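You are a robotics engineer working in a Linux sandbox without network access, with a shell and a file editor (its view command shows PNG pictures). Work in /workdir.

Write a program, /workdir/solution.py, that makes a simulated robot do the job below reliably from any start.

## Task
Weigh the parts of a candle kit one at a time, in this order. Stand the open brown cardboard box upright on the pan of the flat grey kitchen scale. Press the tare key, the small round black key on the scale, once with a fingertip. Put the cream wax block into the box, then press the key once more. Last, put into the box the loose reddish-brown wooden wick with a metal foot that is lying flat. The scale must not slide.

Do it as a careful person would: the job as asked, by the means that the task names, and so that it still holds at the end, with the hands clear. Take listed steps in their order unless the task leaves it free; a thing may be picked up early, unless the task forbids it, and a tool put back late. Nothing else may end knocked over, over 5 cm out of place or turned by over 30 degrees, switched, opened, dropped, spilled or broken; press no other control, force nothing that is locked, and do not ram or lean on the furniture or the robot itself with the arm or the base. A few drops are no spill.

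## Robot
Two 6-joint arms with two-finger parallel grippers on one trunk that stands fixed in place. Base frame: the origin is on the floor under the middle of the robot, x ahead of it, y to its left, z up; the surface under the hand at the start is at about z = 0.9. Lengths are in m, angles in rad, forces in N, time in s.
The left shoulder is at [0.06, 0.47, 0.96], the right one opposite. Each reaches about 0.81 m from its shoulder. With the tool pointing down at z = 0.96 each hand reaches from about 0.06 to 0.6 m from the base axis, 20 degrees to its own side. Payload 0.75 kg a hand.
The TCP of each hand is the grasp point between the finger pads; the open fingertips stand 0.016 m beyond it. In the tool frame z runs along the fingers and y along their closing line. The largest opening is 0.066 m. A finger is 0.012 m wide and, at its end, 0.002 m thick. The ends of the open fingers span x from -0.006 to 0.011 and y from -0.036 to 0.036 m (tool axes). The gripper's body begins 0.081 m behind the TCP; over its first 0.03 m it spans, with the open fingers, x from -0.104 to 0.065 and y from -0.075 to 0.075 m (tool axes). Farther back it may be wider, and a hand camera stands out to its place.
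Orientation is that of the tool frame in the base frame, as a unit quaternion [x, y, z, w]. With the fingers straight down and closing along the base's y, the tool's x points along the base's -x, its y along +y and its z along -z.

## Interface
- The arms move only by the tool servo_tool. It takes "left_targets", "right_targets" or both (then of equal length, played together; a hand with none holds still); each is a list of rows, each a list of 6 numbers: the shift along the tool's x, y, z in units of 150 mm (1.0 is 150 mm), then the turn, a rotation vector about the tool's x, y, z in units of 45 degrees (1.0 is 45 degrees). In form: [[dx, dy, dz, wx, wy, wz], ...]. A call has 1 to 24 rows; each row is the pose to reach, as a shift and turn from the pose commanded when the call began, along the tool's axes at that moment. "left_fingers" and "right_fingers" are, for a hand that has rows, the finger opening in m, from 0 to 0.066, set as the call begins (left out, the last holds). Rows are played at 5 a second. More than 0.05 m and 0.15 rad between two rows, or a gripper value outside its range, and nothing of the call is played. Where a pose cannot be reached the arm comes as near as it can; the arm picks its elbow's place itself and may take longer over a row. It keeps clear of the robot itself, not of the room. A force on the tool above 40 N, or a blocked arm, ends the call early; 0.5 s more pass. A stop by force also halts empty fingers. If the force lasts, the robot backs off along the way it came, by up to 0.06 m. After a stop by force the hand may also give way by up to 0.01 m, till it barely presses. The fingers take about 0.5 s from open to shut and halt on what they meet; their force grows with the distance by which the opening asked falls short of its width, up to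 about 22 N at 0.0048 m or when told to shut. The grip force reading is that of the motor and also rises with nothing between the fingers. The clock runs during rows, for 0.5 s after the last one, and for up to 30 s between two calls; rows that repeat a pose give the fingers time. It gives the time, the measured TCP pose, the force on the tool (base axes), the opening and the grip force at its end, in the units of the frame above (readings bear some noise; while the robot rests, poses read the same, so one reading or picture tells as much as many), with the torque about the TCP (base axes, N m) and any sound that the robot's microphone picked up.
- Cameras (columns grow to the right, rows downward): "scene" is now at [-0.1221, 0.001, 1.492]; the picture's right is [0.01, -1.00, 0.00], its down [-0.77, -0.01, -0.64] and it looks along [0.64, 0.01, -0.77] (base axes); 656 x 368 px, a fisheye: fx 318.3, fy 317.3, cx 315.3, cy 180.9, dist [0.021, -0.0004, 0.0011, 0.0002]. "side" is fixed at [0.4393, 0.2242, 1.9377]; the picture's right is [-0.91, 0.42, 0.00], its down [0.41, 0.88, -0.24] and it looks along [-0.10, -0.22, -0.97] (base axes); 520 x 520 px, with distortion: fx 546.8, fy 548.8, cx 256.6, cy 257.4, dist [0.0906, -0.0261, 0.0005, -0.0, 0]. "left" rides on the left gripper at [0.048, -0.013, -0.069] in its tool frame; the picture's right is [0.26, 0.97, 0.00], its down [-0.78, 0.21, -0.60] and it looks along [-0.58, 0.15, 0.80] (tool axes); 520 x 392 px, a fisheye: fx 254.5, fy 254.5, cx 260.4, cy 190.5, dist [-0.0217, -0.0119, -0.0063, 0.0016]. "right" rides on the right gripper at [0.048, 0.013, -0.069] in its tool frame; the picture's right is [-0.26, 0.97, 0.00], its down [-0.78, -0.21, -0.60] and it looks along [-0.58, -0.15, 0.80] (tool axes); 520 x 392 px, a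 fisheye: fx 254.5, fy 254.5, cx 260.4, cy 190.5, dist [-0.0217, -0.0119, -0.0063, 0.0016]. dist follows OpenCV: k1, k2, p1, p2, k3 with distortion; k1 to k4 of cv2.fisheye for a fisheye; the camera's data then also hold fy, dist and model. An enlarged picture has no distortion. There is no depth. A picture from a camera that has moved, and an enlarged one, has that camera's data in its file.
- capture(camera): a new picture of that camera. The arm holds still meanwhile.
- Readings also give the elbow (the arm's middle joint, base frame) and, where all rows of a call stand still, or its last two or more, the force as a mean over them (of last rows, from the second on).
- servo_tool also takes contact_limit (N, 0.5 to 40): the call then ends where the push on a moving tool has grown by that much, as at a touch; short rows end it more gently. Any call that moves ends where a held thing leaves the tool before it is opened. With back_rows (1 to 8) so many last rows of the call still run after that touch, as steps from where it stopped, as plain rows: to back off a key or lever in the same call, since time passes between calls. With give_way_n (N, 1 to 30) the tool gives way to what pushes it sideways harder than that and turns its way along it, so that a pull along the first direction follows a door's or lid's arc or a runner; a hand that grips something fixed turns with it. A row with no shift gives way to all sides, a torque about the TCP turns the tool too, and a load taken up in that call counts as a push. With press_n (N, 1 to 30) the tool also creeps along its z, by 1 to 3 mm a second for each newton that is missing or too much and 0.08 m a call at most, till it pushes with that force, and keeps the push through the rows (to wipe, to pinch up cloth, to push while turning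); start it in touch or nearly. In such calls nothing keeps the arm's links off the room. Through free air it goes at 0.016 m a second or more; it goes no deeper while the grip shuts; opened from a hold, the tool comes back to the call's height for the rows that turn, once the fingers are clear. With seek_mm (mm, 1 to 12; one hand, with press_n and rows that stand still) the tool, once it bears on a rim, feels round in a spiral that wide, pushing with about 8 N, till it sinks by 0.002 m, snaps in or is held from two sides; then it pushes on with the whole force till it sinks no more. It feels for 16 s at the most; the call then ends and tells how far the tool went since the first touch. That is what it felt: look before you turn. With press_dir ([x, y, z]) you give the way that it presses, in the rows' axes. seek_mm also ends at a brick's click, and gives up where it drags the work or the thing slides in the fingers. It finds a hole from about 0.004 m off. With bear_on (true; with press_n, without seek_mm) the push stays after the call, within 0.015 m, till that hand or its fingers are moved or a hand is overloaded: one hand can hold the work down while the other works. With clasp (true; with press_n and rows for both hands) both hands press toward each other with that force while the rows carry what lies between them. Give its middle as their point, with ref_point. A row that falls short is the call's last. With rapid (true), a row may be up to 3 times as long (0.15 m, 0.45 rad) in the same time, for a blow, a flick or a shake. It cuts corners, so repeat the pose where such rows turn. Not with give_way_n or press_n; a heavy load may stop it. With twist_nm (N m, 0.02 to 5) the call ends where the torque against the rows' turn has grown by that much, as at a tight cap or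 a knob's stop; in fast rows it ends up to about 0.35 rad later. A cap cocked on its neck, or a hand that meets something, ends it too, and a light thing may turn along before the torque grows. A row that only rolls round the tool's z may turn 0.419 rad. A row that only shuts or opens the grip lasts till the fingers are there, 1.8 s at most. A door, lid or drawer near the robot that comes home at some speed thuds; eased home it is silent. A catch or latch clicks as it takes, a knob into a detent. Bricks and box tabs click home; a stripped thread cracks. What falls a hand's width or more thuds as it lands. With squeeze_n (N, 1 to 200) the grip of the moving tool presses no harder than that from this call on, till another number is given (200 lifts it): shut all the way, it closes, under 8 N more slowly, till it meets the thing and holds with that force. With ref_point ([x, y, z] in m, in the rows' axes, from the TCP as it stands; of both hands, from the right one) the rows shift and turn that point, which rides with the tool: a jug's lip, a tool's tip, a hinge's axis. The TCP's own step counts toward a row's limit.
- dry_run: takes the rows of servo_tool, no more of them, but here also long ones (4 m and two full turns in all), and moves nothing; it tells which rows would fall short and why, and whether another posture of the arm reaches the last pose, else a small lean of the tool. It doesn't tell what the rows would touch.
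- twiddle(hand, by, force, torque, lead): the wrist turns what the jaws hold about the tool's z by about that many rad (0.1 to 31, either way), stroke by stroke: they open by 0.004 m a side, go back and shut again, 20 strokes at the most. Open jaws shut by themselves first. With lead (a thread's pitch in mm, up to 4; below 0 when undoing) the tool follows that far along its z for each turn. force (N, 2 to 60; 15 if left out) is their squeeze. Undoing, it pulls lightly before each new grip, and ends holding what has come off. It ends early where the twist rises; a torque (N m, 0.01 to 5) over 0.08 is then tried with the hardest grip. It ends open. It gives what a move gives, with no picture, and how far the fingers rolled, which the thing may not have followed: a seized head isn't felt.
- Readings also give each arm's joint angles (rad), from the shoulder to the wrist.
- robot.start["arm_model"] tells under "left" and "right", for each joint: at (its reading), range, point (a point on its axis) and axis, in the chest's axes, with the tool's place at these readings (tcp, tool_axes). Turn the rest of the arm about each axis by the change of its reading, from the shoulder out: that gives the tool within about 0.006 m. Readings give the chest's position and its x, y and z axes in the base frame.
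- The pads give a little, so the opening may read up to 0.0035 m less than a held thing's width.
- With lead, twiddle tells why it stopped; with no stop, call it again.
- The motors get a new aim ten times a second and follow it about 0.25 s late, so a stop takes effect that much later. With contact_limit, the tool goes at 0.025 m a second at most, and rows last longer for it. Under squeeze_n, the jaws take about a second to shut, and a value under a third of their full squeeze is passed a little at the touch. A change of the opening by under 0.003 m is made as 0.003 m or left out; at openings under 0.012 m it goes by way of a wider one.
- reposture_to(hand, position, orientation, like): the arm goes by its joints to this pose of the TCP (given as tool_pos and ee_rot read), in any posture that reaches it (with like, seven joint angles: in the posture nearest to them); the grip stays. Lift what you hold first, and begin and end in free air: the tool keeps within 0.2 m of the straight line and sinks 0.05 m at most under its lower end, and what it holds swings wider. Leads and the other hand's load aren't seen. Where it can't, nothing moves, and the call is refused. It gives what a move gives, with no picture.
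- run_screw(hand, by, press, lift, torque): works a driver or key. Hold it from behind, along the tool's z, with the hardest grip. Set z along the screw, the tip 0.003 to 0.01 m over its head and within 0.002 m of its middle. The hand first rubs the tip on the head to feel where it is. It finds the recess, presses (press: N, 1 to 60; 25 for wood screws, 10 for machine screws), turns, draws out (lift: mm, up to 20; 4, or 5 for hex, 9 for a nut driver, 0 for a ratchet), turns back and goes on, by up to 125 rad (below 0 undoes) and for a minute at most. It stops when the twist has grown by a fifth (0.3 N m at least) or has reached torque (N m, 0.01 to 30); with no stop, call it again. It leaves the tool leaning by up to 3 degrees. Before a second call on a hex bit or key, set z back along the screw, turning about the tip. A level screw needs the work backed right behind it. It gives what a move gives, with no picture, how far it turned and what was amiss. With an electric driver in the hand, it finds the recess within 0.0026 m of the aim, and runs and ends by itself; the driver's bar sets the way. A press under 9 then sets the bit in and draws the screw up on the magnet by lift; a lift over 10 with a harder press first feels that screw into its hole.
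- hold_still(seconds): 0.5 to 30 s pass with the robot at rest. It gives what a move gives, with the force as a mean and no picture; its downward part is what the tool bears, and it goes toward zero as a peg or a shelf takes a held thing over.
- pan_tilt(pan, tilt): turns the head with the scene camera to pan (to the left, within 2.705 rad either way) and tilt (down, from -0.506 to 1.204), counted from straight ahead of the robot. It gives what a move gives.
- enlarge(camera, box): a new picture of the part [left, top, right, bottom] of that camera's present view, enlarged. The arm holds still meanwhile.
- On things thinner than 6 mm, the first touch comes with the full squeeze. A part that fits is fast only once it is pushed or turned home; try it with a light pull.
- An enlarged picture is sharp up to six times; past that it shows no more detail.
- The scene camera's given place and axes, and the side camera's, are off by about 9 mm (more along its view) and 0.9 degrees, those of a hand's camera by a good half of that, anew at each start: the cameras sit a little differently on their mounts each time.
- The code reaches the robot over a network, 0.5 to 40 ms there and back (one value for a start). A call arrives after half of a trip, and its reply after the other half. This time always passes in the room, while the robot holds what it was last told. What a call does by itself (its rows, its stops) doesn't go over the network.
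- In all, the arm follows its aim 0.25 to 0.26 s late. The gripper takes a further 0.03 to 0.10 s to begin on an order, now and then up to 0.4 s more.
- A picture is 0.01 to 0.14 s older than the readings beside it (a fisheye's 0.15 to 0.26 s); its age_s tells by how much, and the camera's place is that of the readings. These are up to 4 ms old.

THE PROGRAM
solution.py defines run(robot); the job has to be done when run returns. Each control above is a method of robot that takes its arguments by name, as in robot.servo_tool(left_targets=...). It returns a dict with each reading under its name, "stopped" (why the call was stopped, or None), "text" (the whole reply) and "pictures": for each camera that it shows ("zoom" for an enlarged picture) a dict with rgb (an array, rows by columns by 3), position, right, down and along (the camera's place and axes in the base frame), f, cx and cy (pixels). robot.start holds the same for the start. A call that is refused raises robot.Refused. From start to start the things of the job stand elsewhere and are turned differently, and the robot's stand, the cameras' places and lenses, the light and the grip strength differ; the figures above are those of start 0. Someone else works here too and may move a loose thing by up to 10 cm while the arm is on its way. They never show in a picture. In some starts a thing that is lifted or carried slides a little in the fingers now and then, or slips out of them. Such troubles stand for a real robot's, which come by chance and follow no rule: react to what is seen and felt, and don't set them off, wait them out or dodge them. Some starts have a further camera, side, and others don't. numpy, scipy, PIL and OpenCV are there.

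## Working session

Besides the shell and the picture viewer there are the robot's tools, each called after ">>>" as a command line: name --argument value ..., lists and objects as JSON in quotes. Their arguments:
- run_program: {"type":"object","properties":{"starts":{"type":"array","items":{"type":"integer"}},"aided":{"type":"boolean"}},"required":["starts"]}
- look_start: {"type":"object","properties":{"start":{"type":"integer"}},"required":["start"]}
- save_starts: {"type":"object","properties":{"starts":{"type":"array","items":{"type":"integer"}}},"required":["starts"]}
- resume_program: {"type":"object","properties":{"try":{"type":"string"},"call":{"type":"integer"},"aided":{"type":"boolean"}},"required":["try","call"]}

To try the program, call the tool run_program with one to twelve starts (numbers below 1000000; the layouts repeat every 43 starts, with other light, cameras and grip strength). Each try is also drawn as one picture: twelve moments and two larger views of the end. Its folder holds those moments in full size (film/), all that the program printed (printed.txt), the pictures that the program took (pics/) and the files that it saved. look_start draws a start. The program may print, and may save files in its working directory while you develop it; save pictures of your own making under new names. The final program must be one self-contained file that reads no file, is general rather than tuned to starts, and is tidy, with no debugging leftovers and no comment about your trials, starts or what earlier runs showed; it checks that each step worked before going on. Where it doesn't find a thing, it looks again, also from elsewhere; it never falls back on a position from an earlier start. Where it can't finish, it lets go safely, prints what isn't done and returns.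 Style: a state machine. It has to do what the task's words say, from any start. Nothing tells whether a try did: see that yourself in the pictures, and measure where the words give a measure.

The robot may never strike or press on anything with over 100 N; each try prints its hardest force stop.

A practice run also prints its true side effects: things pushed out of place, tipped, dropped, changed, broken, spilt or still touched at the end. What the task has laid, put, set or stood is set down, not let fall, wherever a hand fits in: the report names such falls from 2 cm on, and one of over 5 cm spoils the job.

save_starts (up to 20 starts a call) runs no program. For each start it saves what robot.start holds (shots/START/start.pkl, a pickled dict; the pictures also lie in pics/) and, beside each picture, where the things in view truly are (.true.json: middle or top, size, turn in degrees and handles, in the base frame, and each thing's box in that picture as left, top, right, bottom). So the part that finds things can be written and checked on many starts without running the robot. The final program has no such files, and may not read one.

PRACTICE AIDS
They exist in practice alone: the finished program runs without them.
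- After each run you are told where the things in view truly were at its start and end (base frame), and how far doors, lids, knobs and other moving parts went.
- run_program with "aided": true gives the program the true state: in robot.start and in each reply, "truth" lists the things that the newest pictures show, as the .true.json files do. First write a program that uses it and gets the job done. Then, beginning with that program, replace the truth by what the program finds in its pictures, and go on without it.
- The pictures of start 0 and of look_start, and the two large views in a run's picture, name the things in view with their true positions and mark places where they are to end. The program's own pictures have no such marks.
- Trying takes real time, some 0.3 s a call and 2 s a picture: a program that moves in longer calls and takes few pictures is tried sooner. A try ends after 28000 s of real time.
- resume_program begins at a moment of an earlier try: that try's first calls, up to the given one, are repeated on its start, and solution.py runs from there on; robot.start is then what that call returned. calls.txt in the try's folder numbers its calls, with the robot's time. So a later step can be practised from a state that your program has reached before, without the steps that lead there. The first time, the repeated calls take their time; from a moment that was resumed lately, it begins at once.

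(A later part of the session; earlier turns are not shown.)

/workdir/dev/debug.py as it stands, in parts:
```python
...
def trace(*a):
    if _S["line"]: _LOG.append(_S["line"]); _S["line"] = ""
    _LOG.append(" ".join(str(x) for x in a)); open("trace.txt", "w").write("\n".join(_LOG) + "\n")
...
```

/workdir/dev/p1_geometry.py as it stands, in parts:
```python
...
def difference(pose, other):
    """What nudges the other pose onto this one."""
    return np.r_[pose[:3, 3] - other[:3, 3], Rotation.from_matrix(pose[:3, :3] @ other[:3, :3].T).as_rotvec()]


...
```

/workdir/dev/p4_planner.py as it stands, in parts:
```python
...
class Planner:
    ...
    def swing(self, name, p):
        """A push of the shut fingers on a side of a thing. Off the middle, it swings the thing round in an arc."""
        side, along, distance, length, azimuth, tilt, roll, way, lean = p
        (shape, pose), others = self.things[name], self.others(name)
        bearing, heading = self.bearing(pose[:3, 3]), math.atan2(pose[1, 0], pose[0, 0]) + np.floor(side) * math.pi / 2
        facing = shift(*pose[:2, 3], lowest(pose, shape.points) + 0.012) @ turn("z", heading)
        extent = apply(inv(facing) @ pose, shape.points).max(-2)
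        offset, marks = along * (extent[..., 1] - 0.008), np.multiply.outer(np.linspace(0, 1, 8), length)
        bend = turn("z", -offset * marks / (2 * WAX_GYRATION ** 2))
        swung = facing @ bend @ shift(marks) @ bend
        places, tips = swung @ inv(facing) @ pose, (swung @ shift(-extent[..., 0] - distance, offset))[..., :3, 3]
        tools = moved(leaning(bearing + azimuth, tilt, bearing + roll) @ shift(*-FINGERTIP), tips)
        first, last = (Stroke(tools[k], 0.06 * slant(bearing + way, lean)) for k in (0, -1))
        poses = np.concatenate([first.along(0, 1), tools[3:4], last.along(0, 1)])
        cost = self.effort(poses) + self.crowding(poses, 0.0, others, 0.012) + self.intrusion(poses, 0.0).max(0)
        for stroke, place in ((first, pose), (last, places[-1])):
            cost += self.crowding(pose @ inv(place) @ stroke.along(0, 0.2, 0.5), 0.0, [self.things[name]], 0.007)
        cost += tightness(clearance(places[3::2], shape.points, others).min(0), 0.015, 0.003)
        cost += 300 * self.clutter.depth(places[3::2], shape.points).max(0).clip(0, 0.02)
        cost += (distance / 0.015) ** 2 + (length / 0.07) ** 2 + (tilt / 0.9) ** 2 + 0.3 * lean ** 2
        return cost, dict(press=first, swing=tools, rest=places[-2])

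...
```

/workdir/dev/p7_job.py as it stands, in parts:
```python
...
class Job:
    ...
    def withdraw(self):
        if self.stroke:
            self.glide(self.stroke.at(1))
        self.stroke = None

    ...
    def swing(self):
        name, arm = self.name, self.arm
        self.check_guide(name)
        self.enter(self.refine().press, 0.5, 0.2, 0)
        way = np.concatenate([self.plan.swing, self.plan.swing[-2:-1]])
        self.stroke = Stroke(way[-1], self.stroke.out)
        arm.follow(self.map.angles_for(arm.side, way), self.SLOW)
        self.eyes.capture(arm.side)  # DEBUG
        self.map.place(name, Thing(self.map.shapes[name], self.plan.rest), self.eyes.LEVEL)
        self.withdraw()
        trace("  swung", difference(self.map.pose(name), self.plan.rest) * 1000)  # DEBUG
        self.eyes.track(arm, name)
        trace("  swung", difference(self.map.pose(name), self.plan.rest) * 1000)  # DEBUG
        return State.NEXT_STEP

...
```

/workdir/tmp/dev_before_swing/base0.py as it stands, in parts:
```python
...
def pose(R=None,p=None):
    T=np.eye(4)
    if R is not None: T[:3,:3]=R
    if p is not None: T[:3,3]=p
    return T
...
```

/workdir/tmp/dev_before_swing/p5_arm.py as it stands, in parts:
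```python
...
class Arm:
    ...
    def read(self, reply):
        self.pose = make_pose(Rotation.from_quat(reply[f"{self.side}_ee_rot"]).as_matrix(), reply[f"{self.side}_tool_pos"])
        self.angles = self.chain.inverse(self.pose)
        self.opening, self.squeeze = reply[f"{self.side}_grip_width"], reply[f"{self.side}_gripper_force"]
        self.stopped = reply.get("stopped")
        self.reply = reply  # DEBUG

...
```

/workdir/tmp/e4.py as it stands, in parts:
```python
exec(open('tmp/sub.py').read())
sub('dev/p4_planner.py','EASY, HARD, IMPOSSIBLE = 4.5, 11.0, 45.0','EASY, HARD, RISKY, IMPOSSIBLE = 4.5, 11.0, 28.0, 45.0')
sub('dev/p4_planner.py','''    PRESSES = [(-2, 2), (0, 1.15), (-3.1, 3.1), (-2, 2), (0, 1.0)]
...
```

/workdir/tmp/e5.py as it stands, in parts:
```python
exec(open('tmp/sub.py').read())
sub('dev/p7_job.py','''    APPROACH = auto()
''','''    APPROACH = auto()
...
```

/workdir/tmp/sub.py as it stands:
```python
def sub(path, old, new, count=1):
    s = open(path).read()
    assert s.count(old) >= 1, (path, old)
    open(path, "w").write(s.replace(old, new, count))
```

```bash
cd /workdir && cat dev/p6_eyes.py dev/debug.py; cat tmp/sm.py
```

```text
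# ---------------------------------------------------------------- looking

class Eyes:
    """Takes pictures and keeps the map in step with them."""
    LEVEL, ASKEW = sigmas([5, 5, 0.3], [0.3, 0.3, 4]), sigmas([11, 11, 8], [7, 7, 6])
    SHOVES = sigmas([3, 3, 0], [0, 0, 2]), sigmas([10, 10, 0], [0, 0, 5])
    SLIDES = sigmas([3, 1, 3], [3, 5, 3]), sigmas([8, 1, 8], [4, 15, 6])
    STRAY = sigmas(5, 1.5)

    def __init__(self, robot, world):
        self.robot, self.map = robot, world
        self.casts = {"scene": [], **{side: arm.casts for side, arm in world.arms.items()}}
        robot.pan_tilt(pan=-0.08, tilt=0.72)
        self.overview = self.capture("scene")
        self.guides = set()     # the resting things that a hand has made out in its latest look

    def capture(self, camera):
        return View(self.robot.capture(camera=camera)["pictures"][camera], camera, self.casts[camera])

    def enlarge(self, whole, points, margin=12):
        """An enlarged picture of the part of a camera's view that shows the points."""
        pixels = self.map.pixels(whole, points)
        low, high = pixels.min(0), pixels.max(0)
        half = np.maximum((high - low) / 2 + margin, 45)
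        middle = np.clip((low + high) / 2, 20, whole.size - 20)
        box = np.r_[np.maximum(middle - half, 0), np.minimum(middle + half, whole.size)].astype(int).tolist()
        picture = self.robot.enlarge(camera=whole.camera, box=box)["pictures"]["zoom"]
        return View(picture, whole.camera, self.casts[whole.camera])

    def close_up(self, name):
        return self.enlarge(self.overview, apply(self.map.pose(name), self.map.shapes[name].points))

    def bench_view(self, middle=(0.53, -0.1), size=(0.5, 1.0)):
        return self.enlarge(self.overview, corners([*size, 0], [*middle, TABLE]), 0)

    def find(self, name, view, askew=False, more_views=()):
        """Enters a thing on the map where it best fits pictures (if it was known: near there). Returns whether it fits."""
        found = guesses(self.map, view, name)
        if name in self.map.things():
            found = [guess for guess in found if norm((guess.thing.pose - self.map.pose(name))[:3, 3]) < 0.16]
        best, quality = None, 0.6 if view.camera == "scene" or name == "scale" else 0.45
        for guess in found[:8]:
            trial = self.map.copy()
            trial.place(name, guess.thing, self.ASKEW if askew or guess.askew else self.LEVEL)
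            points = apply(guess.thing.pose, guess.thing.shape.points)
            close = self.enlarge(self.overview, points) if view.camera == "scene" else view
            share = np.mean([trial.observe(each, name) for each in (close, *more_views)])
            trace("    guess", round(guess.misfit, 3), guess.oddness, SHAPES[name].index(guess.thing.shape), round(share, 2))  # DEBUG
            if share - 0.06 * guess.oddness > quality:
                best, quality = trial, share - 0.06 * guess.oddness
            if quality > 0.85:
                break
        trace("find", name, view.camera, round(quality, 2), best is not None, len(found))  # DEBUG
        if best:
            self.map.adopt(best)
        return best is not None

    def watch(self, name):
        """Whether the head sees a resting thing, at its place or near it."""
        return bool(self.map.observe(self.close_up(name), name)) or self.find(name, self.bench_view())

    def register(self, view, needed=None):
        """Learns where a hand is from the resting things that it sees, with more leeway if a needed one doesn't fit.

        A wrong first fit would spoil all others, so each thing has its turn at being the first."""
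        names, best, fits = list(self.map.things()), self.map, {}
        for leeway in (0 * self.STRAY, self.STRAY):
            for first in names:
                trial = self.map.copy()
                trial.age()
                trial.loosen((view.camera, "wander"), leeway)
                shares = {first: trial.observe(view, first)}
                if shares[first]:
                    shares.update({name: trial.observe(view, name) for name in names if name != first})
                if sum(shares.values()) > sum(fits.values()) + 0.05:
                    best, fits = trial, shares
            if needed is None or fits.get(needed):
                break
        self.map.adopt(best)
        self.guides = {name for name in fits if fits[name]}

    def refit(self, name, views, leeways):
        """Fits a thing to pictures, with more and more leeway for its pose. Returns whether it fits."""
        for leeway in leeways:
            trial = self.map.copy()
            trial.loosen(name, leeway)
            if sum(trial.observe(view, name) for view in views):
                self.map.adopt(trial)
                return True
        return False

    def track(self, arm, name):
        """Looks at a resting thing from the head and from the hand. Returns how far from its old place it is."""
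        before = self.map.pose(name)
        seen, view = self.watch(name), self.capture(arm.side)
        self.map.observe(view, "fingers")
        self.register(view, name if seen else None)
        if name not in self.guides:
            if seen:
                found = self.find(name, view, more_views=[self.close_up(name)])
            else:
                found = self.refit(name, [view], self.SHOVES) or self.find(name, view)
            if found:
                self.guides.add(name)
            elif not seen:
                self.map.forget(name)
                raise Setback(f"the {name} is not where it was")
        change = difference(self.map.pose(name), before)
        return max(norm(change[:3]), 0.03 * norm(change[3:]))

    def track_held(self, arm, name):
        """Measures how a thing sits in the hand. Returns whether it is seen there."""
        from_head, from_hand = self.close_up(name), self.capture(arm.side)
        self.register(from_hand)
        return self.refit(name, [from_hand, from_head], self.SLIDES)

    def in_box(self, view, name):
        """Whether a picture shows a fair patch of a thing's colour within the box's rim."""
        rim = apply(self.map.pose("box"), frame_points([BOX_SIDE - 0.012] * 2 + [0], [0, 0, BOX_HEIGHT], 0.02))
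        hull = cv2.convexHull(self.map.pixels(view, rim).astype(np.int32))
        within = cv2.fillConvexPoly(np.zeros(view.colour.shape[:2], np.uint8), hull, 1)
        patch = cv2.morphologyEx(within & looks_like(name, view.colour), cv2.MORPH_OPEN, np.ones((3, 3)))
        area = patch.sum() * (norm(self.map.in_camera(view, "box")[:3, 3]) / view.focal[0]) ** 2
        trace("  in_box", name, view.camera, round(area * 1e6))  # DEBUG
        return area > {"wax": 250e-6, "wick": 100e-6}[name]

    def display_zero(self, camera):
        """Whether the scale shows 0, or None where this camera can't read it."""
        whole = self.overview if camera == "scene" else self.capture(camera)
        view = self.enlarge(whole, apply(self.map.pose("scale"), corners([*DISPLAY_SIZE, 0], DISPLAY_MIDDLE)))
        self.map.observe(view, "scale")
        trace("  display", camera, reads_zero(view, self.map.in_camera(view, "scale")))  # DEBUG
        return reads_zero(view, self.map.in_camera(view, "scale"))


# development only
import time as _time, pickle as _pickle
np.set_printoptions(precision=1, suppress=True, linewidth=220)
FIT, _LOG, _S = [], [], dict(n=0, truth={}, line="")
def trace(*a):
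    if _S["line"]: _LOG.append(_S["line"]); _S["line"] = ""
    _LOG.append(" ".join(str(x) for x in a)); open("trace.txt", "w").write("\n".join(_LOG) + "\n")
def describe(p):
    t = lambda T: round(math.degrees(math.acos(-T[2, 2])))
    o = f"{p.arm.side} cost {p.cost:.1f}"
    for k in ("take", "put", "press"):
        if hasattr(p, k): o += f" {k} tilt {t(getattr(p, k).pose)}"
    if hasattr(p, "swing"): o += " SWING"
    if hasattr(p, "look"): o += f" look tilt {t(p.look)}"
    if hasattr(p, "fall"): o += f" fall {p.fall * 1000:.0f}"
    if getattr(p, "onward", None): o += " RELAY"
    return o + " " + " ".join(f"{x:.3f}".rstrip("0") for x in p.parameters)
class spy:
    def __init__(s, robot):
        s.r, s.start, s.Refused = robot, dict(robot.start), robot.Refused
        if "left" not in (s.start.get("pictures") or {}) or "right" not in s.start["pictures"]:
            s.start.update(robot.hold_still(seconds=0.5))
            s.start["pictures"] = {h: robot.capture(camera=h)["pictures"][h] for h in ("left", "right")}
    def __getattr__(s, k):
        def f(**a):
            r = getattr(s.r, k)(**a); _S["n"] += 1
            if r.get("pictures"):
                _S["truth"] = {t["name"]: t for t in r.get("truth") or []}
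                for n, t in _S["truth"].items():
                    if "centre" in t and "tare" not in n and sum(u["name"] == n for u in r["truth"]) == 1 and n not in ("mixing cup", "stirring stick"):
                        old = _S.setdefault("pos", {}).setdefault(n, t["centre"])
                        if 0.0007 < norm(np.subtract(old, t["centre"])) and n not in _S.get("held", ()):
                            trace("  MOVED", _S["n"], n, np.subtract(t["centre"], old) * 1000, "tilt", t.get("tilt"))
                            _S["pos"][n] = t["centre"]
            extra = [l for l in r["text"].split("\n") if not l.startswith(("left", "right", "time", "chest", "head", "stops so", "stopped in"))] if k == "servo_tool" else []
            if extra or r["stopped"]: trace("  !!", _S["n"], (r["stopped"] or "")[:110], extra)
            if k == "servo_tool":
                _S.setdefault("moves", []).append((a, {q: v for q, v in r.items() if q not in ("pictures", "truth", "text")}))
                _pickle.dump(({q: v for q, v in s.start.items() if q != "pictures"}, _S["moves"]), open("moves.pkl", "wb"))
            return r
        return f
_observe, _NAMES = Map.observe, dict(box="open gift box", scale="kitchen scale", wax="wax block", wick="spare wooden wick")
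def _traced(self, view, name):
    if _S.get("quiet"): return _observe(self, view, name)
    before = {k: (v.copy() if k != "shapes" else {n: SHAPES[n].index(x) for n, x in v.items()}) for k, v in self.__dict__.items() if k != "arms"}
    FIT[:] = []; share = _observe(self, view, name)
    _REC.append(dict(n=_S["n"], view=view.number, camera=view.camera, name=name, map=before, share=share, fit=list(FIT), truth=_S["truth"],
                     arms={s: (a.angles, a.opening, a.camera) for s, a in self.arms.items()}))
    if FIT or share:
        if _S.get("view") is not view:
            if _S["line"]: trace("");  _LOG.pop()
            _S["view"] = view; _S["line"] = f"    #{_S['n']} {view.camera}:"
        o = f" {name} {share:.2f}"
        if name != "fingers" and (not share or FIT[1] > 12): o += f" {FIT}".replace(" ", "")
        t = _S["truth"].get(_NAMES.get(name))
        if t and share:
            T = self.pose(name); c = apply(T, [0, 0, dict(box=.045, scale=.009).get(name, 0)])
            o += " e" + str(np.round((c - t["centre"]) * 1000).astype(int).tolist()).replace(" ", "")
            if self.holders[name]: o += f" tilt {math.degrees(math.acos(min(1, T[2, 2]))):.0f}/{t['tilt']}"
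        _S["line"] += o + " |"
    return share
Map.observe = _traced
_register = Eyes.register
def _traced_register(self, view, needed=None):
    m = self.map
    before = {k: (v.copy() if k != "shapes" else {n: SHAPES[n].index(x) for n, x in v.items()}) for k, v in m.__dict__.items() if k != "arms"}
    p = m.camera(view)
    _S["quiet"] = True
    try: _register(self, view, needed)
    finally: _S["quiet"] = False
    _REC.append(dict(n=_S["n"], view=view.number, camera=view.camera, name="register", map=before, share=0, fit=[], truth=_S["truth"],
                     arms={s: (a.angles, a.opening, a.camera) for s, a in m.arms.items()}))
    trace(f"    #{_S['n']} {view.camera}:", " ".join(f"{n} 1.00 |" for n in sorted(self.guides)), "shift", round(norm((m.camera(view) - p) @ [0, 0, 0.12, 1]) * 1000))
Eyes.register = _traced_register
_REC, _VIEWS, _view_init = [], [], View.__init__
def _recorded(self, picture, camera, casts):
    old = list(casts); _view_init(self, picture, camera, casts); self.number = len(_VIEWS)
    _VIEWS.append(dict(picture, n=_S["n"], casts=old, rgb=cv2.imencode(".png", np.asarray(picture["rgb"]))[1]))
View.__init__ = _recorded
_run = run
def run(robot):
    try: _run(robot)
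    finally:
        trace("END"); _pickle.dump((_REC, _VIEWS), open("rec.pkl", "wb"))
# summary of traces: python3 tmp/sm.py runs/016_*
import sys,re,numpy as np
for run in sys.argv[1:]:
    L=open(run+'/trace.txt').read().split('\n'); out=[]; state=''; miss=[]; held=set(); fails={}
    for i,l in enumerate(L):
        if l.startswith('=='): state=l[3:]
        if l.startswith('  plan'):
            m=re.match(r'  plan (\w)\w+ cost ([\d.]+)(.*?)(?: -?\d+\.\d*)+$',l); out.append(f"{state[:2]}.{state.split()[-1]}:{m[1]}{m[2]}"+''.join('/'+x for x in re.findall(r'tilt (\d+)',m[3]))+''.join(' f'+x for x in re.findall(r'fall (-?\d+)',m[3]))+(' RELAY' if 'RELAY' in l else ''))
        if l.startswith('SETBACK'): out.append(f'[L{i+1} {state}: {l[8:60]}]')
        if l.startswith('  glide'): miss.append([float(x) for x in re.search(r'miss \[(.*?)\]',l)[1].split()])
        if l.startswith('  !!'): out.append('stop' if 'passed its limit' in l else ('click' if l.endswith("['heard: click']") else f'[L{i+1}{l[4:150]}]'))
        if l.startswith('  display'): out.append('d'+l.split()[1][0]+'='+l.split()[2][0])
        if l.startswith('  held') and 'False' in l: out.append(f'unseen@L{i+1}')
        if l.startswith('  box on pan') and state.startswith(('FINISH','NEXT_STEP key')): held.add(re.search(r'\[(.*?)\]',l)[1].strip())
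        if l.startswith('  MOVED'):
            n=' '.join(l.split('[')[0].split()[2:]); short={'open gift box':'box','wax block':'wax','spare wooden wick':'wick'}.get(n,n)
            if not (short==state.split()[-1] and state.split()[0] in('CARRY','SET_DOWN','CHECK_PLACE')): out.append(f'MOVED@L{i+1} {state} {short} {l[l.index("["):]}'.replace('  ',' '))
        for n in re.findall(r"(box|wax|wick|scale|fingers) 0\.00",l): fails[n]=fails.get(n,0)+1
    m=np.abs(miss) if miss else np.zeros((1,3))
    print(run[5:],' '.join(out)); print('   miss xy90 %.0f z90 %.0f zmax %.0f'%(np.percentile(m[:,:2].max(1),90),np.percentile(m[:,2],90),m[:,2].max()),'pan',sorted(held)[:1],'nofit',fails)
```

```bash
cd /workdir && cat > tmp/e1.py <<'EOF'
exec(open('tmp/sub.py').read())
sub('dev/p4_planner.py', "along * (extent[..., 1] - 0.008)", "along * (extent[..., 1] - 0.011)")
sub('dev/p7_job.py', """        self.withdraw()
        trace("  swung", difference(self.map.pose(name), self.plan.rest) * 1000)  # DEBUG
""", """        self.withdraw()
""")
EOF
python3 tmp/e1.py && ./build.sh
```

```text
1862 solution.py
```

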